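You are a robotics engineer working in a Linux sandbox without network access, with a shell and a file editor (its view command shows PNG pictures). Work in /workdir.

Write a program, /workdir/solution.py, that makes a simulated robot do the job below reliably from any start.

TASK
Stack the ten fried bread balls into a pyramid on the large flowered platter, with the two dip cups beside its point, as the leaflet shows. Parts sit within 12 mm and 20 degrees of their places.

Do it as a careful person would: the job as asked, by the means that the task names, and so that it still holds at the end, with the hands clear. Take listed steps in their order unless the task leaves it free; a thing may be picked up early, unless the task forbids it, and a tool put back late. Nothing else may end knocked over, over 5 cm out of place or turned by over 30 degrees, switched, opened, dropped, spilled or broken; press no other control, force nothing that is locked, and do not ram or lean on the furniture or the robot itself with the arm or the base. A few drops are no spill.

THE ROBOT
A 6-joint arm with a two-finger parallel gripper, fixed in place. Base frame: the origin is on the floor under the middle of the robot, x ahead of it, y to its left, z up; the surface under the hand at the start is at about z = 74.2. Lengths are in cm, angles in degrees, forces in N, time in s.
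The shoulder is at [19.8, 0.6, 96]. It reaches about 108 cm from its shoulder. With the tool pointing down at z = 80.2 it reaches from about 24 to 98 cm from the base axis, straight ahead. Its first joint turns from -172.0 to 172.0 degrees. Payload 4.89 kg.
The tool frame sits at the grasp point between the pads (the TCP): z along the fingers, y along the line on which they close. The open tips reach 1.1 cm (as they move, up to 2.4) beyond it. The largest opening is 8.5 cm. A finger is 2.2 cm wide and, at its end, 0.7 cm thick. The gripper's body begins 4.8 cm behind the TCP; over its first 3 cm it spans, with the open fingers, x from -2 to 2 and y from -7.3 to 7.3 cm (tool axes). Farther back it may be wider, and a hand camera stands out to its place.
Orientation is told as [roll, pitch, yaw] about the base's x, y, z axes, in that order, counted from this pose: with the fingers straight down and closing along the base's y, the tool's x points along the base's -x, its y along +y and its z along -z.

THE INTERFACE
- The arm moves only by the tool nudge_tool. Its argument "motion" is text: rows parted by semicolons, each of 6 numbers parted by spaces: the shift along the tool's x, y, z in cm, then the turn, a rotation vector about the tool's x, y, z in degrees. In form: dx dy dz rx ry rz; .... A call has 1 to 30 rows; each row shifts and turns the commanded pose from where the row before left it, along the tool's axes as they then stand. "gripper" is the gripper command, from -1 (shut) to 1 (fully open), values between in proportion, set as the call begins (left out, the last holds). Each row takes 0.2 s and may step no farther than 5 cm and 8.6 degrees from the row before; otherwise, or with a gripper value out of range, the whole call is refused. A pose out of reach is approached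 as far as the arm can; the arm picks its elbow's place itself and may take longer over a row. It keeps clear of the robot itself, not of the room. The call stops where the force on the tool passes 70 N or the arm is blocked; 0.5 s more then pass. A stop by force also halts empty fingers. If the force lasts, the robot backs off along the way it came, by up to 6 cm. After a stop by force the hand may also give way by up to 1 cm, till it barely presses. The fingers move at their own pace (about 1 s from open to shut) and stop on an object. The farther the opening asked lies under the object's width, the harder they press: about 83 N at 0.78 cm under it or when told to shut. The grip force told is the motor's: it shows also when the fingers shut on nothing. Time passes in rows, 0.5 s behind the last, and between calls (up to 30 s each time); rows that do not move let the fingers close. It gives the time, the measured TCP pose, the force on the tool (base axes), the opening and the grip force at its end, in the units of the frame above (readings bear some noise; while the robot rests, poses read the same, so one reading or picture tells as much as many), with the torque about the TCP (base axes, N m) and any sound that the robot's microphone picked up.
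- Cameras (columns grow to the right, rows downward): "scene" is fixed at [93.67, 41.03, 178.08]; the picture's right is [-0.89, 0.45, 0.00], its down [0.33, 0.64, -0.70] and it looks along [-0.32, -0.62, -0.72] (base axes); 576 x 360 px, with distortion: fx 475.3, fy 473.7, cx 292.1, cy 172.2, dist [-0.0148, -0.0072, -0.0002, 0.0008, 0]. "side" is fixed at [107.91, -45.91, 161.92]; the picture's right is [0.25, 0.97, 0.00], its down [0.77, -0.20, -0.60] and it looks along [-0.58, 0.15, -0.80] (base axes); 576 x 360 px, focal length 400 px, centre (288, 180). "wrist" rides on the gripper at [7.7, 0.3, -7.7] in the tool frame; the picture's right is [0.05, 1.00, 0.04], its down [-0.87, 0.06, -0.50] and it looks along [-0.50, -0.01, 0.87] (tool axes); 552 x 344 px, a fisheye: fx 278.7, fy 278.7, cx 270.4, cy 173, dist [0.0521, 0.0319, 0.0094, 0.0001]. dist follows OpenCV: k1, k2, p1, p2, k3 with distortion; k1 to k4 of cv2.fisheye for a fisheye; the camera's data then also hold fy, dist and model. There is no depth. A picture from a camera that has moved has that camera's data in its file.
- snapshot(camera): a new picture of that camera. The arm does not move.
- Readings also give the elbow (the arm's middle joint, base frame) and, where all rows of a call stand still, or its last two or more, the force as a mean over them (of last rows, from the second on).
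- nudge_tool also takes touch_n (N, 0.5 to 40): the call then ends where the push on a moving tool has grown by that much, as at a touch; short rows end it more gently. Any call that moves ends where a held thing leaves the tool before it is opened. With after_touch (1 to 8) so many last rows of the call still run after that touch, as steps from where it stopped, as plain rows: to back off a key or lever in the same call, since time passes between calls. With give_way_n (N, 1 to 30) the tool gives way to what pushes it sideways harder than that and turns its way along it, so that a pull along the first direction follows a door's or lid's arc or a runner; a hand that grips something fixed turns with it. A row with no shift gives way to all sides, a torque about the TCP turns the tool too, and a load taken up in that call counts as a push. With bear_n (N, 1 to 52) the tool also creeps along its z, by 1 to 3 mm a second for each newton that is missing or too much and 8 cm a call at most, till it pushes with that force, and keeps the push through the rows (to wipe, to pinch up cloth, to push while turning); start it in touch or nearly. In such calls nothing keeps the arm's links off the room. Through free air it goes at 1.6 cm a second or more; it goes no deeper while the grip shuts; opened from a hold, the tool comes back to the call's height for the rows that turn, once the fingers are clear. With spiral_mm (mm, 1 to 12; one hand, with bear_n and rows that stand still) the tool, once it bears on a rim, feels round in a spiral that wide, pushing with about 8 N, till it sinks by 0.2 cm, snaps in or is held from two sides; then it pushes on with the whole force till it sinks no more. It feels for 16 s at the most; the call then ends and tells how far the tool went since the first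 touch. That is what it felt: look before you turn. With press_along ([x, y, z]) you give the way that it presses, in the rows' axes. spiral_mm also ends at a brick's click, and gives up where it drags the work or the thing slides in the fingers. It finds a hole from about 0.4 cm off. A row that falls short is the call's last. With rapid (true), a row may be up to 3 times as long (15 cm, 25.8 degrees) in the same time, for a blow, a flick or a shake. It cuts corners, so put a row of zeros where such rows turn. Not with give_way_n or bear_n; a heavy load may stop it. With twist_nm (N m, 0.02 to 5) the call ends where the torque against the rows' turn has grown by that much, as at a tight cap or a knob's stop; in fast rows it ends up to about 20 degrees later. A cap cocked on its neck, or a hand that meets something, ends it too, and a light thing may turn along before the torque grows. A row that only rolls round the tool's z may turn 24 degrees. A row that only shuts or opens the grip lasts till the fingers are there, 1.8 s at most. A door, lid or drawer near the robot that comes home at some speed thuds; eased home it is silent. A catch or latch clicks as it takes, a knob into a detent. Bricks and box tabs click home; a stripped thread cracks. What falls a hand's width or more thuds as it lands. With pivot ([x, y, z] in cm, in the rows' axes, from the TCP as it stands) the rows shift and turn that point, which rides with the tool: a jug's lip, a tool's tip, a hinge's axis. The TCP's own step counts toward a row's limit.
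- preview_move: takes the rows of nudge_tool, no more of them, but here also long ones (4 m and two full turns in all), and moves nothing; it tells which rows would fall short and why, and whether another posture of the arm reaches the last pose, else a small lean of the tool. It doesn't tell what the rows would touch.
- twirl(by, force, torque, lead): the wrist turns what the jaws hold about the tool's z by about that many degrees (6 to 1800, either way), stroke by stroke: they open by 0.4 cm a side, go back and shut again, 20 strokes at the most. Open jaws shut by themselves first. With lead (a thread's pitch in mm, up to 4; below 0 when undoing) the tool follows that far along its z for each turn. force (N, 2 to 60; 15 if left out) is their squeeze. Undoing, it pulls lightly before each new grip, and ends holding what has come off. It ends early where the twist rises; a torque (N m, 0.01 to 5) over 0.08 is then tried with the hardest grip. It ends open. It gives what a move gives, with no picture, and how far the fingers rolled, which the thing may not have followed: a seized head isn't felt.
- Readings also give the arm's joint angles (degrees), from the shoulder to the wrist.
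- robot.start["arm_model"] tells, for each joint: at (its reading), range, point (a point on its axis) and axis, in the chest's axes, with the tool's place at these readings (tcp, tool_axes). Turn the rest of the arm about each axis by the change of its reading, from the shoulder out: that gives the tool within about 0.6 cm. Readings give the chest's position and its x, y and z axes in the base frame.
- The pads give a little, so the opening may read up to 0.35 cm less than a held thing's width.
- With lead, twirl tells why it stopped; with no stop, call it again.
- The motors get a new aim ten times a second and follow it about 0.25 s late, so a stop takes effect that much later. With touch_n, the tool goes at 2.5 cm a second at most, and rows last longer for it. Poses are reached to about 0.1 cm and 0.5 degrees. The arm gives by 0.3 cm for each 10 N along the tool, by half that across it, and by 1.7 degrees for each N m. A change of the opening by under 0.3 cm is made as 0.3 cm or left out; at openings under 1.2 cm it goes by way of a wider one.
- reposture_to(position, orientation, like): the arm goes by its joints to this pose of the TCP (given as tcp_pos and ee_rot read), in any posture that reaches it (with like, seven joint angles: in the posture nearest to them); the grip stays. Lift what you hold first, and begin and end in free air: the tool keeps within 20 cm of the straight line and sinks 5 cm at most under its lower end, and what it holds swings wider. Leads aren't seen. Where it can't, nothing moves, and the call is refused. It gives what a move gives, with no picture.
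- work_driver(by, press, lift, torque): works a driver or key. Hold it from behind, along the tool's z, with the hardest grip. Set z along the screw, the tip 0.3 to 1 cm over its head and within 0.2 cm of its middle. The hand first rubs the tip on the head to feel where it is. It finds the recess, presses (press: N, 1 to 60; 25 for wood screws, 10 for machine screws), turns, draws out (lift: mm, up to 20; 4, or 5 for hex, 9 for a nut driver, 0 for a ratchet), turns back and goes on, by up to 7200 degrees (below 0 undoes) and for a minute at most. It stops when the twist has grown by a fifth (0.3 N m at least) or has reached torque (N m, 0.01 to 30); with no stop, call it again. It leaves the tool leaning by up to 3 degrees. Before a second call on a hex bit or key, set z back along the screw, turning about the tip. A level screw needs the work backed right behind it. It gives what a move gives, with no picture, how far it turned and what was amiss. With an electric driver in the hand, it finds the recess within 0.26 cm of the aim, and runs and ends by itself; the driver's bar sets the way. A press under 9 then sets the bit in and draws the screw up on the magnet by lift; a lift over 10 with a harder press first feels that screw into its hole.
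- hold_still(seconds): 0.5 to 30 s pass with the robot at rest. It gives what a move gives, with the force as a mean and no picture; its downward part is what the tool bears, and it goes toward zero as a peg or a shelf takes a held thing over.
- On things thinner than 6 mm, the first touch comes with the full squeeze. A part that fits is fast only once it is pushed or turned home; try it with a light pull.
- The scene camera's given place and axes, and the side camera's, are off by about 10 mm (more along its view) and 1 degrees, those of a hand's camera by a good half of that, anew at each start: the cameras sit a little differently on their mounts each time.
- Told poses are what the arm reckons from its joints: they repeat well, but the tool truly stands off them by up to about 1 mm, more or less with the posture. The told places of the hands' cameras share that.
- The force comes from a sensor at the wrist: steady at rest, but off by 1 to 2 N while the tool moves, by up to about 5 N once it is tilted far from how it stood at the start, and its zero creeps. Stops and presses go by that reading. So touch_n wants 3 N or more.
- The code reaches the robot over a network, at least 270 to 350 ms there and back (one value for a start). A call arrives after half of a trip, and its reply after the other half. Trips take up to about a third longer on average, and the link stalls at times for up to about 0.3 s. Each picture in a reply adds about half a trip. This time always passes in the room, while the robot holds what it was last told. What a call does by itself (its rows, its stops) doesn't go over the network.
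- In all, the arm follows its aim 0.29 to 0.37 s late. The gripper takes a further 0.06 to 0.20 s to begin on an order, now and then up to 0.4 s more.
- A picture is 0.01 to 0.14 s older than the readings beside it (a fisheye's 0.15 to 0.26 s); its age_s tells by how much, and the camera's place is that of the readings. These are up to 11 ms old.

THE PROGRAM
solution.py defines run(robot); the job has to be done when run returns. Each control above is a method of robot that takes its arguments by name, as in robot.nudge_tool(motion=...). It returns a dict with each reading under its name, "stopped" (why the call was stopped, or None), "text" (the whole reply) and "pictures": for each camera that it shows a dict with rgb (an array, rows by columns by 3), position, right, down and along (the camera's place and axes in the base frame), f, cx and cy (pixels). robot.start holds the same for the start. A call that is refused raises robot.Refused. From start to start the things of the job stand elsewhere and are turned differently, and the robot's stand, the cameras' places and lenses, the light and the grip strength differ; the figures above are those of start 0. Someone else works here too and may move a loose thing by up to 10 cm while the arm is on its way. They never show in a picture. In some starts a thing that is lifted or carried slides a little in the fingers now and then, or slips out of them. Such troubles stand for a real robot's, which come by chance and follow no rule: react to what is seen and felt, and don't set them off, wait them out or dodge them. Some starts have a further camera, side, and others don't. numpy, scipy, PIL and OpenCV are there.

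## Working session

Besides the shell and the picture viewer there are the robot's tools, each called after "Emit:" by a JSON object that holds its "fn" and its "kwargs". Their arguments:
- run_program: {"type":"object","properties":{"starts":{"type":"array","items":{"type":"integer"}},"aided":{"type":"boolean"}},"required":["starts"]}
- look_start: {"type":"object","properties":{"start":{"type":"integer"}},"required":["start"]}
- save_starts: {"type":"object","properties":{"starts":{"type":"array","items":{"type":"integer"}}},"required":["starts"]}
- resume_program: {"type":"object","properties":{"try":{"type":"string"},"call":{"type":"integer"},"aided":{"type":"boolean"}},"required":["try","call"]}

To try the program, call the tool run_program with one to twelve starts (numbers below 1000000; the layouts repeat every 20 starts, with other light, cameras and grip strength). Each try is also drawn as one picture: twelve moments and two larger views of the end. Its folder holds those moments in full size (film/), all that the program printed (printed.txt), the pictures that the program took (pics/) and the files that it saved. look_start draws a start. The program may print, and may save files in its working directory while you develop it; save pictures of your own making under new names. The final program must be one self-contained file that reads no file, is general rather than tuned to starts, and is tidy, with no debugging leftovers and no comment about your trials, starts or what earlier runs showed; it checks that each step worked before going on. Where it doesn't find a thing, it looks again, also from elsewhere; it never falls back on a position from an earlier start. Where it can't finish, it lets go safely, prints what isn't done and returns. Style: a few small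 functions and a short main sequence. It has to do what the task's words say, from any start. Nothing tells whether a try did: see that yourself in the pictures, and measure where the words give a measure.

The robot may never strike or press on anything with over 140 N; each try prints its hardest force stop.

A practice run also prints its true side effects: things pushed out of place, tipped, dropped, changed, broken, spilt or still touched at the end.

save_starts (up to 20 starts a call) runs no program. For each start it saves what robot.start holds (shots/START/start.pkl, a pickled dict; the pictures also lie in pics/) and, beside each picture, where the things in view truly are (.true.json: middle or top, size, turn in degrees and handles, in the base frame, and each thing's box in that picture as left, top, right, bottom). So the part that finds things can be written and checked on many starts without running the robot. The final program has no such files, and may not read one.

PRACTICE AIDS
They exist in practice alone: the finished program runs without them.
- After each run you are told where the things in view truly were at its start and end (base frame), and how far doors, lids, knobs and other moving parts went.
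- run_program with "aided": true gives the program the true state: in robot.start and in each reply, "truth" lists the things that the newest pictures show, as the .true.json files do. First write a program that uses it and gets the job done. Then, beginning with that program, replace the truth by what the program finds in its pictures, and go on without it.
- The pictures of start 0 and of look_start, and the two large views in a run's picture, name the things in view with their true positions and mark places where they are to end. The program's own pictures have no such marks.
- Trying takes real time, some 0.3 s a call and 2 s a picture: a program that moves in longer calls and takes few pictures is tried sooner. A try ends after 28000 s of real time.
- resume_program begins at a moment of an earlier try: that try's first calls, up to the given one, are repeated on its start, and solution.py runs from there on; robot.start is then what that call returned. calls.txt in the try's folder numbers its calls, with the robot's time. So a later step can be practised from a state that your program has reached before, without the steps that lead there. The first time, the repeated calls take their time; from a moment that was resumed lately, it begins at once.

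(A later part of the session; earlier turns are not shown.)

```bash
cd /workdir && cp dev/main.py solution.py; for d in runs/068_start*; do echo $d $(grep -E "Looking|Trouble|Traceback|in place" $d/log.txt | cut -c1-70); grep "   grip" $d/log.txt | sed -E 's/max.*//; s/ +grip//' | head -10 | tr '\n' '|'; echo; done
```

```text
runs/068_start129 The pyramid and both cups are in place.
 0.41 0.13 -0.17 -0.41 F 2.2 | 0.40 0.12 -0.11 -0.32 F 3.2 | 0.40 0.12 -0.18 -0.45 F 3.0 | 0.40 0.12 -0.11 -0.39 F 2.6 | 0.40 0.12 -0.18 -0.45 F 3.4 | 0.40 0.12 -0.11 -0.32 F 2.5 | 0.40 0.12 -0.11 -0.32 F 2.5 | 0.41 0.13 -0.17 -0.44 F 3.2 | 0.40 0.12 -0.11 -0.39 F 2.6 | 0.40 0.12 -0.11 -0.32 F 2.4 |
runs/068_start201 The pyramid and both cups are in place.
 0.41 0.13 -0.12 -0.32 F 2.2 | 0.47 0.15 -0.08 -0.28 F 1.6 | 0.41 0.13 -0.12 -0.32 F 1.8 | 0.43 0.16 -0.07 -0.24 F 2.1 | 0.41 0.13 -0.12 -0.24 F 2.0 | 0.47 0.20 -0.08 -0.28 F 1.7 | 0.41 0.13 -0.12 -0.32 F 1.4 | 0.41 0.13 -0.17 -0.37 -0.52 F 2.5 | 0.48 0.16 -0.07 -0.27 F 1.8 | 0.48 0.21 -0.04 -0.24 F 2.0 |
runs/068_start204 The pyramid and both cups are in place.
 0.45 0.12 -0.22 -0.54 F 3.1 | 0.44 0.11 -0.16 -0.48 F 2.5 | 0.43 0.10 -0.29 -0.61 F 3.5 | 0.44 0.11 -0.16 -0.55 F 2.9 | 0.44 0.16 -0.05! -0.28 F 1.6 | 0.39 0.11 -0.16 -0.39 F 2.0 | 0.44 0.11 -0.16 -0.48 F 2.6 | 0.38 0.10 -0.17 -0.40 F 2.5 | 0.44 0.11 -0.11 -0.48 F 2.1 | 0.38 0.10 -0.24 -0.45 F 2.9 |
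```

```bash
cd /workdir && cmp dev/main.py solution.py && echo same && wc solution.py && cat solution.py
```

```text
same
  854  4806 39515 solution.py
"""Stack ten bread balls into a pyramid on the flowered platter, with the dip cups beside its point.

The platter is inspected before every move, and the first empty place in the leaflet's order is
filled. After any setback the hand is emptied and the counter is surveyed anew.
Lengths are in cm, angles in degrees; a pose is (x, y, z, roll, pitch, yaw) as the robot tells it.
"""
from collections import namedtuple

import cv2
import numpy as np
from numpy.linalg import norm
from scipy.ndimage import gaussian_filter1d, map_coordinates
from scipy.optimize import least_squares, minimize
from scipy.spatial import cKDTree
from scipy.spatial.transform import Rotation

MOST_MOVES, MOST_SETBACKS = 70, 8  # in all, and in a row


class Setback(Exception):
    """A step did not work out, or things are not where they were seen."""


# ---------------------------------------------------------------- geometry

UP = np.array([0.0, 0.0, 1.0])
LIFT = np.array([0.0, 0.0, 1.0, 0.0, 0.0, 0.0])
FINGERS_DOWN = Rotation.from_euler("y", 180, degrees=True)
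SHOULDER = np.array([6.0, 0.0, 96.0])  # on the first joint's axis
WRIST, WRIST_REACH = np.array([0.0, 0.0, -24.2]), 89.5
ROUGH_COUNTER_Z = 74.2


def unit(vector):
    return vector / norm(vector, axis=-1, keepdims=True)


def polar(angle, length=1.0):
    return length * np.array([np.cos(np.radians(angle)), np.sin(np.radians(angle)), 0.0])


def apart(a, b):
    return norm(a[:2] - b[:2])


def reach(point):
    return apart(point, SHOULDER)


def bearing(point):
    return np.degrees(np.arctan2(point[1] - SHOULDER[1], point[0] - SHOULDER[0]))


def nearest_turn(angle, wanted, period=360):
    return wanted + (angle - wanted + period / 2) % period - period / 2


def within_range(pose):
    """The same pose, its yaw counted so that the wrist can turn to it."""
    return np.r_[pose[:5], nearest_turn(pose[5], bearing(pose) - 13)]


def not_below(z, pose):
    return pose + LIFT * max(z - pose[2], 0)


def attitude(pose):
    return Rotation.from_euler("xyz", pose[3:], degrees=True) * FINGERS_DOWN


def pose_for(target, offset, angles):
    """The pose with `target` at `offset` in the tool frame, leaning outward if reach demands it."""
    upright = Rotation.from_euler("xyz", angles, degrees=True)
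    for lean in range(50):
        turn = Rotation.from_rotvec(polar(bearing(target) - 90, lean), degrees=True) * upright
        tool = turn * FINGERS_DOWN
        if norm(target + tool.apply(WRIST - offset) - SHOULDER) < WRIST_REACH:
            return np.r_[target - tool.apply(offset), turn.as_euler("xyz", degrees=True)]
    raise Setback("a place is out of reach")


# ---------------------------------------------------------------- the leaflet
# In platter widths: x to the right, y to the back, z above the middle of a ball on the platter.

BALL_SIZE, SPACING, LAYER_RISE = 0.163, 0.170, 0.1345
MIDDLE = np.array([0.0, 0.081, 0.0])
Place = namedtuple("Place", "kind at heading slack needs")


def ball_place(angle, ring, layer, *needs):
    at = MIDDLE + polar(angle, ring * SPACING / np.sqrt(3)) + layer * LAYER_RISE * UP
    return Place("ball", at, angle, 0.5 + 0.1 * layer, set(needs))


PLACES = [
    ball_place(90, 1, 0), ball_place(210, 1, 0), ball_place(330, 1, 0),
    ball_place(30, 2, 0, 0, 2), ball_place(150, 2, 0, 0, 1), ball_place(270, 2, 0, 1, 2),
    ball_place(30, 1, 1, 0, 2, 3), ball_place(150, 1, 1, 0, 1, 4), ball_place(270, 1, 1, 1, 2, 5),
    ball_place(90, 0, 2, 6, 7, 8),
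    Place("red cup", np.array([-0.227, -0.219, 0.033]), 40, 0.7, set()),
    Place("green cup", np.array([0.227, -0.219, 0.033]), 140, 0.7, set()),
]

# A ball's centre is its middle, a cup's the middle of its rim. In ball widths: the centre's height
# over a ball's, the radius of the coloured patch, the top and the foot. In cm: how far beyond the
# TCP the centre is held. The tints set the patch off from its ground.
Shape = namedtuple("Shape", "height radius top foot hold tints")
SHAPES = {"ball": Shape(0.0, 0.52, 0.5, 0.5, 1.3, ["golden crust", "ruddy crust"]),
          "red cup": Shape(0.1, 0.45, 0.0, 0.7, 0.3, ["red"]),
          "green cup": Shape(0.1, 0.45, 0.0, 0.7, 0.3, ["green"])}

# The purple marks on the platter's border: x, y, radius.
FLOWERS = np.array([
    [-270, 459, 23], [5, 461, 12], [-83, 429, 31], [75, 399, 32], [-397, 392, 16],
    [-323, 400, 12], [383, 359, 15], [-205, 359, 11], [-34, 325, 12], [-419, 288, 38],
    [410, 260, 45], [-398, 71, 30], [326, 33, 11], [-460, 4, 12], [463, -8, 11],
    [-325, -34, 11], [402, -75, 34], [-409, -260, 44], [423, -295, 46], [33, -326, 12],
    [-381, -358, 15], [204, -361, 11], [-70, -399, 31], [396, -397, 17], [321, -402, 12],
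    [83, -428, 32], [269, -460, 21], [-7, -461, 12]]) / 1000


# ---------------------------------------------------------------- pictures

class View:
    """A picture with its camera; `mount` corrects the camera's told place and axes."""

    def __init__(self, picture, mount):
        self.picture = picture
        self.remount(mount)
        self.lens = np.array([[picture["f"], 0, picture["cx"]],
                              [0, picture.get("fy", picture["f"]), picture["cy"]], [0, 0, 1.0]])
        self.dist = np.array(picture.get("dist", np.zeros(5)), float)
        self.fisheye = picture.get("model") == "fisheye"
        rgb = picture["rgb"].astype(np.float32)
        red, green, blue = cv2.GaussianBlur(rgb, (0, 0), 0.8).transpose(2, 0, 1)
        brightness = (red + green + blue) / 3
        purple = (0.7 * np.minimum(red, blue) + 0.3 * blue - green) / (brightness + 40)
        r, g, b = np.log(red + 8), np.log(green + 8), np.log(blue + 8)
        self.tints = {"golden crust": r - b, "ruddy crust": 3 * (r - g), "red": r - g,
                      "yellow": g - b, "green": 1.5 * g - 0.5 * r - b, "grey": rgb[..., :2].mean(2),
                      "purple": cv2.GaussianBlur(np.clip(purple, 0, 0.3), (0, 0), 1.0)}

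    def remount(self, mount):
        axes = np.array([self.picture[name] for name in ("right", "down", "along")], float)
        self.origin = np.array(self.picture["position"], float) + mount[:3] @ axes
        self.axes = Rotation.from_rotvec(mount[3:], degrees=True).as_matrix() @ axes

    def pixels(self, points):
        local = (points - self.origin) @ self.axes.T
        aside = np.maximum(norm(local[..., :2], axis=-1), 1e-9)
        angle = np.arctan2(aside, local[..., 2])
        if self.fisheye:
            bent = angle * np.polyval([*self.dist[::-1], 1], angle ** 2)
        else:
            slope = np.tan(np.minimum(angle, 1.0))
            bent = slope * np.polyval([*self.dist[[4, 1, 0]], 1], slope ** 2)
        flat = local[..., :2] * (bent / aside)[..., None]
        return flat * self.lens.diagonal()[:2] + self.lens[:2, 2]

    def ray(self, column, row):
        undistort = cv2.fisheye.undistortPoints if self.fisheye else cv2.undistortPoints
        flat = undistort(np.array([[[column, row]]], float), self.lens, self.dist)
        return unit(np.append(flat, 1) @ self.axes)

    def sample(self, tint, points, outside=np.nan):
        at = self.pixels(points)
        return map_coordinates(self.tints[tint], [at[..., 1], at[..., 0]], order=1, cval=outside)


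def grid(xs, ys, z=0.0):
    return np.stack(np.broadcast_arrays(xs[:, None], ys, z), -1)


def best_match(image, template):
    """How well the template fits at best, and the column and row of its corner there."""
    return cv2.minMaxLoc(cv2.matchTemplate(image, template, cv2.TM_CCOEFF_NORMED))[1::2]


def contrast(grey, fine, coarse):
    return cv2.GaussianBlur(grey, (0, 0), fine) / (cv2.GaussianBlur(grey, (0, 0), coarse) + 5) - 1


# ---------------------------------------------------------------- finding the platter
# A platter is (x, y, yaw, width).

def on_platter(platter, z, points):
    x, y, yaw, width = platter
    return [x, y, z] + width * points @ np.array([polar(yaw), polar(yaw + 90), UP])


def rim_share(points):
    """How far out points in platter widths lie: 0 in the middle, 1 on the rounded square rim."""
    return norm(2 * points[..., :2], 4, axis=-1)


def border_pattern():
    """Points on the platter's rising border, and how purple each of them is."""
    points = grid(*[np.arange(-0.5, 0.5, 0.008)] * 2)
    points = points[(rim_share(points) > 0.6) & (rim_share(points) < 0.97)]
    points[:, 2] = 0.05 * np.clip((rim_share(points) - 0.72) / 0.28, 0, 1)
    outside = (norm(points[:, None, :2] - FLOWERS[:, :2], axis=2) - FLOWERS[:, 2]).min(1)
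    return points, 1 / (1 + np.exp(outside / 0.005))


BORDER, BORDER_PURPLE = border_pattern()
# As an obstacle, the rim counts as a ring of balls with these centres.
RIM = np.array([0.84 * way / rim_share(way) - 0.04 * UP for way in map(polar, range(0, 360, 6))])


def search_platter(view, floor):
    """The best coarse match of the flowers anywhere on the counter: (score, platter)."""
    ground = grid(np.arange(-20, 120, 0.5), np.arange(-110, 110, 0.5), floor + 0.6)
    seen = cv2.GaussianBlur(view.sample("purple", ground, 0), (0, 0), 1.0)
    seen += np.random.default_rng(0).normal(0, 0.005, seen.shape).astype(np.float32)
    window = grid(*[np.arange(-32, 33) * 0.5] * 2)[..., None, :2]
    spread = FLOWERS[:, 2] ** 2 / 2 + 0.00125
    best = (-1,)
    for width in (25, 27, 29):
        for yaw in range(0, 180, 8):
            marks = on_platter((0, 0, yaw, width), 0, FLOWERS)[:, :2]
            blots = np.exp(-((window - marks) ** 2).sum(-1) / width ** 2 / spread)
            drawn = (blots @ (FLOWERS[:, 2] ** 2 / spread)).astype(np.float32)
            score, (j, i) = best_match(seen, drawn)
            middle = ground[i + 32, j + 32, :2]
            best = max(best, (score, *middle, nearest_turn(yaw, bearing(middle) - 90, 180), width))
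    return best[0], np.array(best[1:])


def platter_match(view, floor, platter):
    seen = view.sample("purple", on_platter(platter, floor, BORDER))
    shown = ~np.isnan(seen)
    if shown.sum() < 500 or not seen[shown].any():
        return 0.0
    return np.corrcoef(seen[shown], BORDER_PURPLE[shown])[0, 1]


def platter_has_moved(view, floor, platter):
    shifts = [np.r_[polar(angle), 0] for angle in range(0, 360, 45)]
    beside = [platter_match(view, floor, platter + shift) for shift in shifts]
    return platter_match(view, floor, platter) < max(0.4, *beside)


def fit_platter(view, floor, guess):
    simplex = guess + np.r_[np.zeros((1, 4)), np.diag([0.5, 0.5, 3, 0.8])]
    fit = minimize(lambda x: -platter_match(view, floor, x), guess, method="Nelder-Mead",
                   options=dict(initial_simplex=simplex, xatol=0.01, fatol=1e-4))
    return -fit.fun, fit.x


# ---------------------------------------------------------------- finding round things

SPOKES = np.array([polar(angle)[:2] for angle in range(0, 360, 6)])
HUE = ("red", "yellow")  # the tints by which a colour is told
Round = namedtuple("Round", "centre radius share hue")  # share: how much of the outline shows


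def fit_circle(points, tolerance):
    """The circle of about unit radius through most points: middle, radius, points on it."""
    rows, sums = np.c_[2 * points, np.ones(len(points))], (points ** 2).sum(1)
    picks = np.random.default_rng(0).integers(len(points), size=(150, 3))
    fits = (np.linalg.pinv(rows[picks]) @ sums[picks][..., None])[..., 0]
    for _ in range(3):
        radii = np.sqrt(np.abs(fits[:, 2] + (fits[:, :2] ** 2).sum(1)))
        misses = np.abs(norm(points - fits[:, None, :2], axis=2) - radii[:, None])
        best = np.argmin(np.minimum(misses, tolerance).sum(1) + 99 * (np.abs(radii - 1) > 0.25))
        middle, on_it = fits[best, :2], misses[best] < tolerance
        fits = np.linalg.lstsq(rows[on_it], sums[on_it], rcond=None)[0][None]
    return middle, radii[best], on_it.sum()


def trace(view, tint, guess, radius):
    """Fit the outline of a ball, or of the sauce in a cup, that is at the height of `guess`."""
    centre, spoke = guess, np.arange(len(SPOKES))
    for play in (0.57, 0.32):
        normal = unit(view.origin - centre) if "crust" in tint else UP
        across = unit(np.cross(normal, view.axes[1]))
        plane = radius * np.array([across, np.cross(normal, across)])
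        rings = np.arange(1 - play, 1 + play, 0.01)[:, None, None] * SPOKES
        seen = view.sample(tint, centre + rings @ plane)
        step = np.nan_to_num(gaussian_filter1d(seen, 2.5, axis=0, order=1))[12:-12].argmin(0) + 12
        inner = np.median(np.nan_to_num(seen[0]))
        outer = np.minimum(seen[step + 6, spoke], seen[step + 12, spoke])
        edge = outer < np.minimum(seen[step - 12, spoke], inner) - max(0.15, 0.22 * inner)
        if edge.sum() < 12:
            return None
        pixel = norm(centre - view.origin) / view.lens[0, 0] / radius
        middle, scale, count = fit_circle(rings[step, spoke][edge], max(0.04, 0.8 * pixel))
        if not 0.6 < scale < 1.4:
            return None
        centre, radius = centre + middle @ plane, radius * scale
    hue = [np.median(view.sample(name, centre + SPOKES @ plane / 2, 0)) for name in HUE]
    depth = (guess[2] - view.origin[2]) / (centre[2] - view.origin[2])
    centre = view.origin + depth * (centre - view.origin)
    return Round(centre, depth * radius, count / len(SPOKES), hue)


def blobs(view, tint, z, radius):
    """Where at height z there are patches of a tint that could hold about this radius."""
    smooth = cv2.medianBlur(view.tints[tint], 5)
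    unglared = cv2.morphologyEx(smooth, cv2.MORPH_CLOSE, np.ones((7, 7)))
    guesses = []
    for level in np.arange(1.5, 0.2, -0.12):
        inset = cv2.distanceTransform((unglared > level).astype(np.uint8), cv2.DIST_L2, 5)
        peaks = (inset > 4) & (inset < 100) & (inset == cv2.dilate(inset, np.ones((11, 11))))
        for row, column in np.argwhere(peaks):
            ray = view.ray(column, row)
            distance = (z - view.origin[2]) / min(ray[2], -0.01)
            guess, scale = view.origin + distance * ray, distance / view.lens[0, 0] / radius
            if (ray[2] < -0.5 and 0.55 < inset[row, column] * scale < 1.3
                    and all(apart(guess, other) > 0.3 * radius for other in guesses)):
                guesses.append(guess)
    return guesses


def spot(view, tints, z, radius):
    """All round patches of these tints that have about this radius at height z."""
    found = []
    for tint in tints:
        for guess in blobs(view, tint, z, radius):
            if all(apart(guess, other.centre) > radius or other.share < 0.6 for other in found):
                patch = trace(view, tint, guess, radius)
                if patch and patch.share >= 0.4 and 0.8 < patch.radius / radius < 1.22:
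                    found.append(patch)
    found.sort(key=lambda patch: -patch.share)
    return [patch for i, patch in enumerate(found)
            if all(apart(patch.centre, better.centre) > radius for better in found[:i])]


def has_colour(kind, hue, ball_hue):
< truncated lines 333-535 >
... @property
    def floor(self):
        return self.level - self.size / 2

    @property
    def sway(self):
        """After setbacks in a row, things are viewed and grasped from other sides."""
        return (0, 0, 1, -1)[self.setbacks % 4]

    def point(self, at):
        return on_platter(self.platter, self.level, at)

    def is_served(self, centre):
        x, y, yaw, width = self.platter
        return rim_share(np.array([polar(yaw), polar(yaw + 90)]) @ (centre - [x, y, 0]) / width) < 1

    def view(self, camera="wrist"):
        picture = self.hand.robot.snapshot(camera=camera)["pictures"][camera]
        return View(picture, self.mount * (camera == "wrist"))

    def viewpoint(self, target, distance, turn=0, pitch=12):
        angles = (0, pitch - 7 * self.sway, bearing(target) + turn)
        return pose_for(target, self.hand.camera + distance * SIGHT, angles)

    def look(self, pose):
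        self.hand.travel(pose, self.level + 14)
        return self.view()

    def outlines(self, view, kind, raised=0.0):
        shape = SHAPES[kind]
        z = self.level + raised + shape.height * self.size
        return spot(view, shape.tints, z, shape.radius * self.size)

    def see(self, view, kind, raised=0.0, share=0.4):
        return [patch.centre for patch in self.outlines(view, kind, raised)
                if patch.share >= share and has_colour(kind, patch.hue, self.ball_hue)]

    def sweep(self, about):
        """Views of the counter to both sides of a point."""
        spread = 12 + 4 * self.sway
        for distance, way in ((reach(about), 1), (reach(about) - 20, -1)):
            for side in (3, 1, -1, -3):
                target = SHOULDER + polar(bearing(about) + way * side * spread, max(distance, 30))
                yield self.look(self.viewpoint(np.r_[target[:2], self.level], 40))

    def glances(self):
        for camera in self.hand.robot.start["pictures"]:
            yield self.view(camera)
        yield from self.sweep(SHOULDER + polar(bearing(self.hand.pose), 55))

    def find_platter(self):
        for glance in self.glances():
            score, rough = search_platter(glance, self.floor)
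            if score > 0.5 and reach(rough) < WRIST_REACH:
                view = self.look(self.viewpoint(np.r_[rough[:2], self.level], 38, pitch=5))
                score, platter = fit_platter(view, self.floor, search_platter(view, self.floor)[1])
                if score > 0.55:
                    self.platter = platter
                    return
        raise Setback("the platter is not to be seen")

    def gather(self, views, kind):
        """The things of a kind off the platter on which two views agree."""
        seen = [centre for view in views for centre in self.see(view, kind, share=0.55)]
        things = []
        while seen:
            group = max(([c for c in seen if apart(c, seed) < 2.2] for seed in seen), key=len)
            if len(group) < 2:
                break
            things.append(np.median(group, 0))
            seen = [centre for centre in seen if apart(centre, things[-1]) > 3.2]
        return [centre for centre in things if not self.is_served(centre)]

    def calibrate(self, views):
        """Learn the balls' colour and height, and the camera's mount, from views round them."""
        patches = [patch for view in views for patch in self.outlines(view, "ball")]
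        hues = [patch.hue for patch in patches if patch.share > 0.6]
        self.ball_hue = np.median(hues, 0) if hues else None
        balls = np.array(self.gather(views, "ball") if hues else [])
        if len(balls) < 3:
            raise Setback("the balls are not to be seen")
        nearest = min(balls, key=reach)
        plate = balls[norm(balls - nearest, axis=1) < 20].mean(0)
        stations = ((26, -70, 0), (22, -30, 15), (24, 0, -20), (30, 35, 10), (22, 70, -5))
        views = views + [self.look(self.viewpoint(plate, *station)) for station in stations]
        sightings = []
        for view in views:
            seen = np.reshape(self.see(view, "ball", share=0.6), (-1, 3))
            gaps = norm(seen[:, None] - balls, axis=2)
            known = gaps.min(1) < 2.5
            sightings.append((view, gaps.argmin(1)[known], view.pixels(seen[known])))

        def misses(x):
            centres = np.c_[x[7:].reshape(-1, 2), np.full(len(balls), x[6])]
            for view in views:
                view.remount(x[:6])
            errors = [(view.pixels(centres[which]) - at).ravel() for view, which, at in sightings]
            return np.concatenate(errors + [0.3 * x[:6]])

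        guess = np.r_[self.mount, self.level, balls[:, :2].ravel()]
        fit = least_squares(misses, guess, loss="soft_l1", f_scale=0.4).x
        seen_close = sum(len(which) for _, which, _ in sightings[-len(stations):])
        if seen_close < 10 or np.percentile(np.abs(misses(fit)), 80) > 1:
            raise Setback("the views of the balls disagree")
        shadow = 0.2  # an outline takes in a little of the dark under the ball
        self.mount, self.level, self.calibrated = fit[:6], fit[6] + shadow, True

    def survey(self):
        self.find_platter()
        views = list(self.sweep(self.platter))
        if not self.calibrated:
            self.size = BALL_SIZE * self.platter[3]
            self.calibrate(views)
        self.loose = {kind: self.gather(views, kind) for kind in SHAPES}
        self.plate_spots = self.plate_spots or list(self.loose["ball"])

    def inspect(self):
        """Measure the platter and all that is on it."""
        nearer = self.point(MIDDLE / 2) - polar(bearing(self.platter), 3.5)  # so that the cups show
        pose = self.viewpoint(nearer, 27, pitch=19)
        aside = np.r_[polar(pose[5] + 90, 2.5), 0, 0, 0]
        left, right = self.look(pose + aside), self.look(pose - aside)
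        match, platter = fit_platter(left, self.floor, self.platter)
        if match < 0.55:
            raise Setback("the platter has moved")
        self.platter, self.size = platter, BALL_SIZE * platter[3]
        balls = spheres(relief(left, right, self.point(np.zeros(3)), self.ball_hue), self.size / 2)
        seen = {"ball": [ball for ball in balls if ball[2] < self.level + 1.5
                         or apart(ball, self.point(MIDDLE)) < 1.5 * self.size]}  # low, or stacked
        for kind in ("red cup", "green cup"):
            seen[kind] = self.see(left, kind, 0.5) or self.see(right, kind, 0.5)
        self.served = {kind: list(filter(self.is_served, seen[kind])) for kind in SHAPES}

    def empty_places(self):
        self.filled = set()
        for i, place in enumerate(PLACES):
            gaps = [centre - self.point(place.at) for centre in self.served[place.kind]]
            if any(norm(gap[:2]) < place.slack and abs(gap[2]) < 0.8 for gap in gaps):
                self.filled.add(i)
        for i, place in reversed(list(enumerate(PLACES))):
            if i in self.filled and place.at[2] > 0:
                self.filled |= place.needs  # what bears a ball is there, though hidden
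            elif not place.needs <= self.filled:
                self.filled.discard(i)  # a corner would be in the fingers' way
        return [place for i, place in enumerate(PLACES) if i not in self.filled]

    def strays(self, kind):
        """The things of a kind that are on the platter but not in a place."""
        places = [self.point(PLACES[i].at) for i in self.filled]
        return [c for c in self.served[kind] if all(norm(c - at) > self.size / 2 for at in places)]

    def spare_place(self, load):
        """Where a load can be left: a ball on a free spot of a plate, a cup where it came from."""
        things = sum(self.loose.values(), [])
        free = [at for at in self.plate_spots
                if all(apart(at, thing) > 1.2 * self.size for thing in things)]
        if load.kind != "ball" or not free:
            return load.origin
        return min(free, key=lambda at: (reach(at) > WRIST_REACH - 2, apart(at, self.hand.pose)))


# ---------------------------------------------------------------- moving things

def best_grasp(scene, kind, centre):
    """The grasp that leaves the hand most room, with its camera toward the robot: (room, pose)."""
    rim = [] if scene.is_served(centre) else list(scene.point(RIM))
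    things = sum([*scene.loose.values(), *scene.served.values()], rim)
    others = np.reshape([at for at in things if norm(at - centre) > scene.size / 2], (-1, 3))
    body = np.vstack([HAND_OUTLINE, scene.hand.camera + 2 * UP])

    def room(pose):
        outline = pose[:3] + attitude(pose).apply(body)
        gaps = norm(outline[:, None] - others, axis=2) - scene.size / 2
        return min(gaps.min(initial=1.2), outline[:, 2].min() - scene.floor + 0.5)

    turns = sorted(range(-90, 90, 6), key=lambda turn: abs(turn - 30 * scene.sway))
    offset, ahead = SHAPES[kind].hold * UP, bearing(scene.platter)
    best = max((pose_for(centre, offset, (0, 0, ahead + turn)) for turn in turns), key=room)
    return room(best), best


def measure(scene, kind, centre):
    """Look straight down on a loose thing, for its exact centre."""
    for seen in scene.see(scene.look(scene.viewpoint(centre, 18, pitch=15)), kind):
        if apart(seen, centre) < 2.0:
            return seen
    raise Setback(f"the {kind} is not where it was")


def is_still_there(scene, kind, centre):
    view, shape = scene.view(), SHAPES[kind]
    patches = [trace(view, tint, centre, shape.radius * scene.size) for tint in shape.tints]
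    return any(patch.share > 0.35 and apart(patch.centre, centre) < 0.7
               for patch in patches if patch)


def pick_up(hand, scene, kind, centre):
    """Bring the fingertips just over a thing, see that it is still there, and take hold of it."""
    shape, loose = SHAPES[kind], not scene.is_served(centre)
    _, grasp = best_grasp(scene, kind, centre)
    hand.open_to(scene.size + 1.3)
    over = grasp + (shape.top * scene.size + 2.6 - shape.hold) * LIFT
    hand.travel(over, grasp[2] + 6 if loose else scene.level + 14)
    if loose and not is_still_there(scene, kind, centre):
        raise Setback(f"the {kind} has moved")
    hand.move(grasp + 0.3 * LIFT, step=1.0, touch_n=5)
    hand.move(grasp)
    grip = hand.grip_gently if kind == "ball" else hand.grip_firmly
    if not grip(scene.size):
        raise Setback(f"the fingers missed the {kind}")
    hand.load = Load(kind, centre, shape.hold * UP, grasp)
    scene.loose[kind] = [other for other in scene.loose[kind] if apart(other, centre) > 2.0]


def carry(hand, scene, *waypoints):
    """Bring the load over the last waypoint, just high enough to clear what lies on the way."""
    size, shape, start = scene.size, SHAPES[hand.load.kind], hand.pose
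    if hand.load.kind == "ball" and not scene.is_served(start[:3]):
        home = min([*scene.plate_spots, waypoints[0]], key=lambda at: apart(at, start))
        waypoints = (np.r_[home[:2], start[2:]], *waypoints)  # the clear way back for a runaway
    corners = [within_range(pose) for pose in (start, *waypoints)]
    legs = zip(corners, corners[1:])
    path = np.vstack([np.linspace(a, b, int(apart(a, b) / 2) + 2) for a, b in legs])
    balls = scene.served["ball"] + scene.loose["ball"]
    rims = scene.level + SHAPES["red cup"].height * size
    for pose in path:
        tops = [ball[2] + size / 2 for ball in balls if apart(ball, pose) < 1.75 * size]
        pose[2] = max(tops, default=rims) + 1.3 + shape.foot * size + shape.hold
    hand.move(*path, step=2.2)


def set_down(hand, scene, pose, hollow=False):
    hand.move(np.r_[pose[:2], hand.pose[2], pose[3:]], pose + 1.0 * LIFT, step=1.0, touch_n=5)
    hand.move(pose + 0.55 * LIFT, step=0.2)
    hand.touch_down(pose[2], hollow)
    hand.let_go(scene.size)


def put_aside(hand, scene):
    """Leave the load on a spare place, turned only about the upright."""
    load, centre = hand.load, scene.spare_place(hand.load)
    turn = bearing(centre) - bearing(load.origin)
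    pose = pose_for(centre, load.offset, load.grasp[3:] + turn * UP)
    carry(hand, scene, pose)
    set_down(hand, scene, pose)
    scene.loose[load.kind].append(centre)


def serve(hand, scene, place):
    """Put the load in its place, unless it has slid or the platter has moved on the way."""
    load, gripped = hand.load, scene.view()
    yaw = scene.platter[2] + place.heading
    if load.kind == "ball":
        route, yaw = [place.at], nearest_turn(yaw, bearing(scene.platter), 180)
    else:
        route = [place.at * [1, 2.5, 1], place.at]  # from the front, clear of the pyramid
    poses = [pose_for(scene.point(at), load.offset, (0, 0, yaw)) for at in route]
    carry(hand, scene, *poses)
    view = scene.view()
    if load.kind == "ball" and has_slid(gripped, view, hand.pose[:3] - load.offset):
        raise Setback("the ball has slid in the fingers")
    if platter_has_moved(view, scene.floor, scene.platter):
        raise Setback("the platter has moved")
    set_down(hand, scene, poses[-1], hollow=place.at[2] > LAYER_RISE / 2)


def fill(hand, scene, place):
    """Make one move toward filling a place. Strays go first, so that the platter is clear."""
    kind, strays = place.kind, scene.strays(place.kind)
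    if strays:
        centre = max(strays, key=lambda stray: stray[2] + best_grasp(scene, kind, stray)[0])
    elif scene.loose[kind]:
        centre = measure(scene, kind, min(scene.loose[kind], key=reach))
    else:
        raise Setback(f"no {kind} is to be seen")
    pick_up(hand, scene, kind, centre)
    leaning = norm(hand.load.grasp[3:5]) > 0.5
    if leaning or len(strays) > 1:
        put_aside(hand, scene)
    else:
        serve(hand, scene, place)


def empty_hand(hand, scene):
    if hand.holds():
        put_aside(hand, scene)
    elif hand.opening < FULL_OPENING - 1:
        hand.let_go(scene.size)


def withdraw(hand, scene):
    """End with the hand empty and well above everything."""
    for _ in range(3):
        try:
            empty_hand(hand, scene)
            return hand.move(not_below(scene.level + 28, hand.pose))
        except (Setback, hand.robot.Refused) as trouble:
            print("Trouble in withdrawing:", trouble)


def run(robot):
    hand = Hand(robot)
    scene, empty = Scene(hand), PLACES
    for move in range(MOST_MOVES):
        try:
            if move == 0 or scene.setbacks:
                empty_hand(hand, scene)
                scene.survey()
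            scene.inspect()
            empty = scene.empty_places()
            if empty:
                fill(hand, scene, empty[0])
            scene.setbacks = 0
        except (Setback, robot.Refused) as trouble:
            print("Looking again:", trouble)
            scene.setbacks += 1
        if not empty or scene.setbacks == MOST_SETBACKS:
            break
    withdraw(hand, scene)
    if empty:
        print("Not done. Not in place:", ", ".join(place.kind for place in empty))
    else:
        print("The pyramid and both cups are in place.")
```

Emit:
{"fn": "run_program", "kwargs": {"starts": [132,133,134,135,136,137,138,139,140,141,142,143]}}

```text
start 132: the simulator could not run this start; take another

start 133: the simulator could not run this start; take another

start 134: the simulator could not run this start; take another

start 135: the simulator could not run this start; take another

start 136: the simulator could not run this start; take another

start 137: the simulator could not run this start; take another

start 138: the simulator could not run this start; take another

start 139: the simulator could not run this start; take another

start 140: the simulator could not run this start; take another

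start 141: the simulator could not run this start; take another

start 142: the simulator could not run this start; take another

start 143: the simulator could not run this start; take another
```

```bash
cd /workdir && df -h . /tmp | cat && du -sh runs && ls -lt runs | head -5 && ls -la runs/$(ls -t runs | head -1) | head -20 && free -g && python3 -c "import ast;ast.parse(open('solution.py').read());print('parses')" && python3 -c "import solution; print(solution.run)"
```

```text
Filesystem      Size  Used Avail Use% Mounted on
/dev/vda        252G  6.3G   75G   8% /
/dev/vda        252G  6.3G   75G   8% /
4.8G	runs
total 712
drwxr-xr-x 4 agent agent 4096 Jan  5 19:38 069_start132
drwxr-xr-x 4 agent agent 4096 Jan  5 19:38 069_start142
drwxr-xr-x 4 agent agent 4096 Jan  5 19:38 069_start135
drwxr-xr-x 4 agent agent 4096 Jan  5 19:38 069_start133
total 72
drwxr-xr-x   4 agent agent  4096 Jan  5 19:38 .
drwxr-xr-x 180 agent agent  4096 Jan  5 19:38 ..
drwxr-xr-x   2 agent agent 20480 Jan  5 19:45 .link
drwxr-xr-x   2 agent agent  4096 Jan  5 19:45 pics
-rw-r--r--   1 agent agent     0 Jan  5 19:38 printed.txt
-rw-r--r--   1 agent agent 39515 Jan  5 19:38 solution.py
               total        used        free      shared  buff/cache   available
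Mem:               3           0           3           0           0           3
Swap:              0           0           0
parses
<function run at 0x7f2f712c8220>
```

Emit:
{"fn": "run_program", "kwargs": {"starts": [144]}}

```text
start 144: the program ran to its end; ended at 5181 s after 2349 calls; force stops 0; side effects: none; picture: runs/070_start144/film.png
truly, at the start (base frame, cm): fried bread ball middle [37.9, -44.2, 76.3], turned 83.0 degrees; fried bread ball middle [70.4, 12.8, 76.3], turned -130.0 degrees; fried bread ball middle [46.5, -43.0, 76.3], turned 60.0 degrees; fried bread ball middle [79.1, 14.5, 76.3], turned 69.0 degrees; fried bread ball middle [47.3, -36.8, 76.3], turned 38.0 degrees; fried bread ball middle [76.3, 22.8, 76.3], turned 50.0 degrees; fried bread ball middle [41.5, -32.0, 76.3], turned 140.0 degrees; fried bread ball middle [69.4, 21.2, 76.3], turned -136.0 degrees; fried bread ball middle [35.1, -38.1, 76.3], turned 108.0 degrees; fried bread ball middle [64.9, 15.8, 76.3], turned -93.0 degrees; tomato sauce cup middle [51.3, 11.0, 75.3], turned -134.0 degrees; mint chutney cup middle [27.1, -27.2, 75.3], turned -121.0 degrees; steel draining plate middle [43.2, -39.7, 74.4], turned 41.0 degrees
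truly, at the end (base frame, cm): fried bread ball middle [55.8, -14.3, 76.4], turned 116.0 degrees; fried bread ball middle [61.5, -12.3, 80.1], turned -168.0 degrees; fried bread ball middle [59.7, -9.9, 76.6], turned -115.0 degrees; fried bread ball middle [58.8, -13.3, 83.5], turned 86.0 degrees; fried bread ball middle [64.2, -11.3, 76.4], turned 5.0 degrees; fried bread ball middle [56.6, -11.4, 79.8], turned -36.0 degrees; fried bread ball middle [61.2, -15.2, 76.4], turned -41.0 degrees; fried bread ball middle [57.7, -19.3, 76.6], turned 99.0 degrees; fried bread ball middle [54.1, -9.2, 76.4], turned -78.0 degrees; fried bread ball middle [58.3, -16.0, 80.0], turned 131.0 degrees; tomato sauce cup middle [56.7, -2.7, 75.8], turned 147.0 degrees; mint chutney cup middle [48.2, -12.3, 75.8], turned -99.0 degrees; large flowered platter middle [57.0, -11.6, 74.6], turned -131.0 degrees; platter leaflet middle [84.3, -26.5, 87.9], turned -124.0 degrees; steel draining plate middle [43.1, -39.7, 74.4], turned 41.0 degrees
The pyramid and both cups are in place.
```

```bash
cd /workdir && for d in runs/069_*; do echo -n "$d pics $(ls $d/pics | grep -c png) printed $(wc -c < $d/printed.txt) last $(stat -c %y $d/pics | cut -c12-19); "; echo; done; wc -l runs/058_*/calls.txt runs/068_*/calls.txt runs/070_*/calls.txt; cat dev/chk.py; cd dev; echo "144|57.0 -11.6 -131|55.8 -14.3 76.4;61.5 -12.3 80.1;59.7 -9.9 76.6;58.8 -13.3 83.5;64.2 -11.3 76.4;56.6 -11.4 79.8;61.2 -15.2 76.4;57.7 -19.3 76.6;54.1 -9.2 76.4;58.3 -16.0 80.0;56.7 -2.7 0;48.2 -12.3 0" | python3 chk.py
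```

```text
runs/069_start132 pics 58 printed 0 last 19:45:24; 
runs/069_start133 pics 60 printed 0 last 19:45:06; 
runs/069_start134 pics 60 printed 0 last 19:45:05; 
runs/069_start135 pics 60 printed 0 last 19:45:01; 
runs/069_start136 pics 63 printed 0 last 19:45:32; 
runs/069_start137 pics 60 printed 0 last 19:45:13; 
runs/069_start138 pics 60 printed 0 last 19:45:25; 
runs/069_start139 pics 66 printed 0 last 19:45:33; 
runs/069_start140 pics 60 printed 0 last 19:44:52; 
runs/069_start141 pics 60 printed 0 last 19:45:02; 
runs/069_start142 pics 60 printed 0 last 19:45:03; 
runs/069_start143 pics 60 printed 0 last 19:45:23; 
   579 runs/058_start120/calls.txt
   614 runs/058_start121/calls.txt
   587 runs/058_start122/calls.txt
   589 runs/058_start123/calls.txt
   666 runs/058_start124/calls.txt
   576 runs/058_start125/calls.txt
   580 runs/058_start126/calls.txt
   597 runs/058_start127/calls.txt
   682 runs/058_start128/calls.txt
   642 runs/058_start129/calls.txt
   614 runs/058_start130/calls.txt
   740 runs/058_start131/calls.txt
   630 runs/068_start129/calls.txt
   613 runs/068_start201/calls.txt
   588 runs/068_start204/calls.txt
  2349 runs/070_start144/calls.txt
 11646 total
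"""usage: chk.py start 'px py yaw' 'x y z; ... (10 balls, red, green)'"""
import sys,json,glob,numpy as np
from scipy.optimize import linear_sum_assignment as lsa
from main import *
def chk(start,plat,things):
    W=None
    for f in glob.glob(f'/workdir/shots/{start%20}/pics/*.true.json')+glob.glob(f'/workdir/shots/{start%20+20}/pics/*.true.json'):
        T=json.load(open(f)); T=T['things'] if isinstance(T,dict) else T
        W=next((t['size'][0] for t in T if 'flowered' in t['name']),W)
    W=W or {3:29.0,12:27.6,14:27.0}[start%20]
    P=np.array([x.split() for x in things.split(';')],float); p=(*map(float,plat.split()),W)
    z0=P[:10,2].min(); at=np.array([q.at for q in PLACES]); at[:10,:2]=MIDDLE[:2]+(at[:10,:2]-MIDDLE[:2])*.176/SPACING; at[:10,2]*=.1275/LAYER_RISE
    G=on_platter(p,z0,at); C=norm(P[:10,None]-G[:10],axis=2); i,j=lsa(C.T)
    print(start,'balls mm',np.round(10*C.T[i,j]).astype(int),'cups mm',np.round(10*norm((P[10:]-G[10:])[:,:2],axis=1)).astype(int))
for l in sys.stdin:
    if l.strip(): a,b,c=l.split('|'); chk(int(a),b,c)
144 balls mm [4 6 3 6 1 3 2 2 3 2] cups mm [2 1]
```

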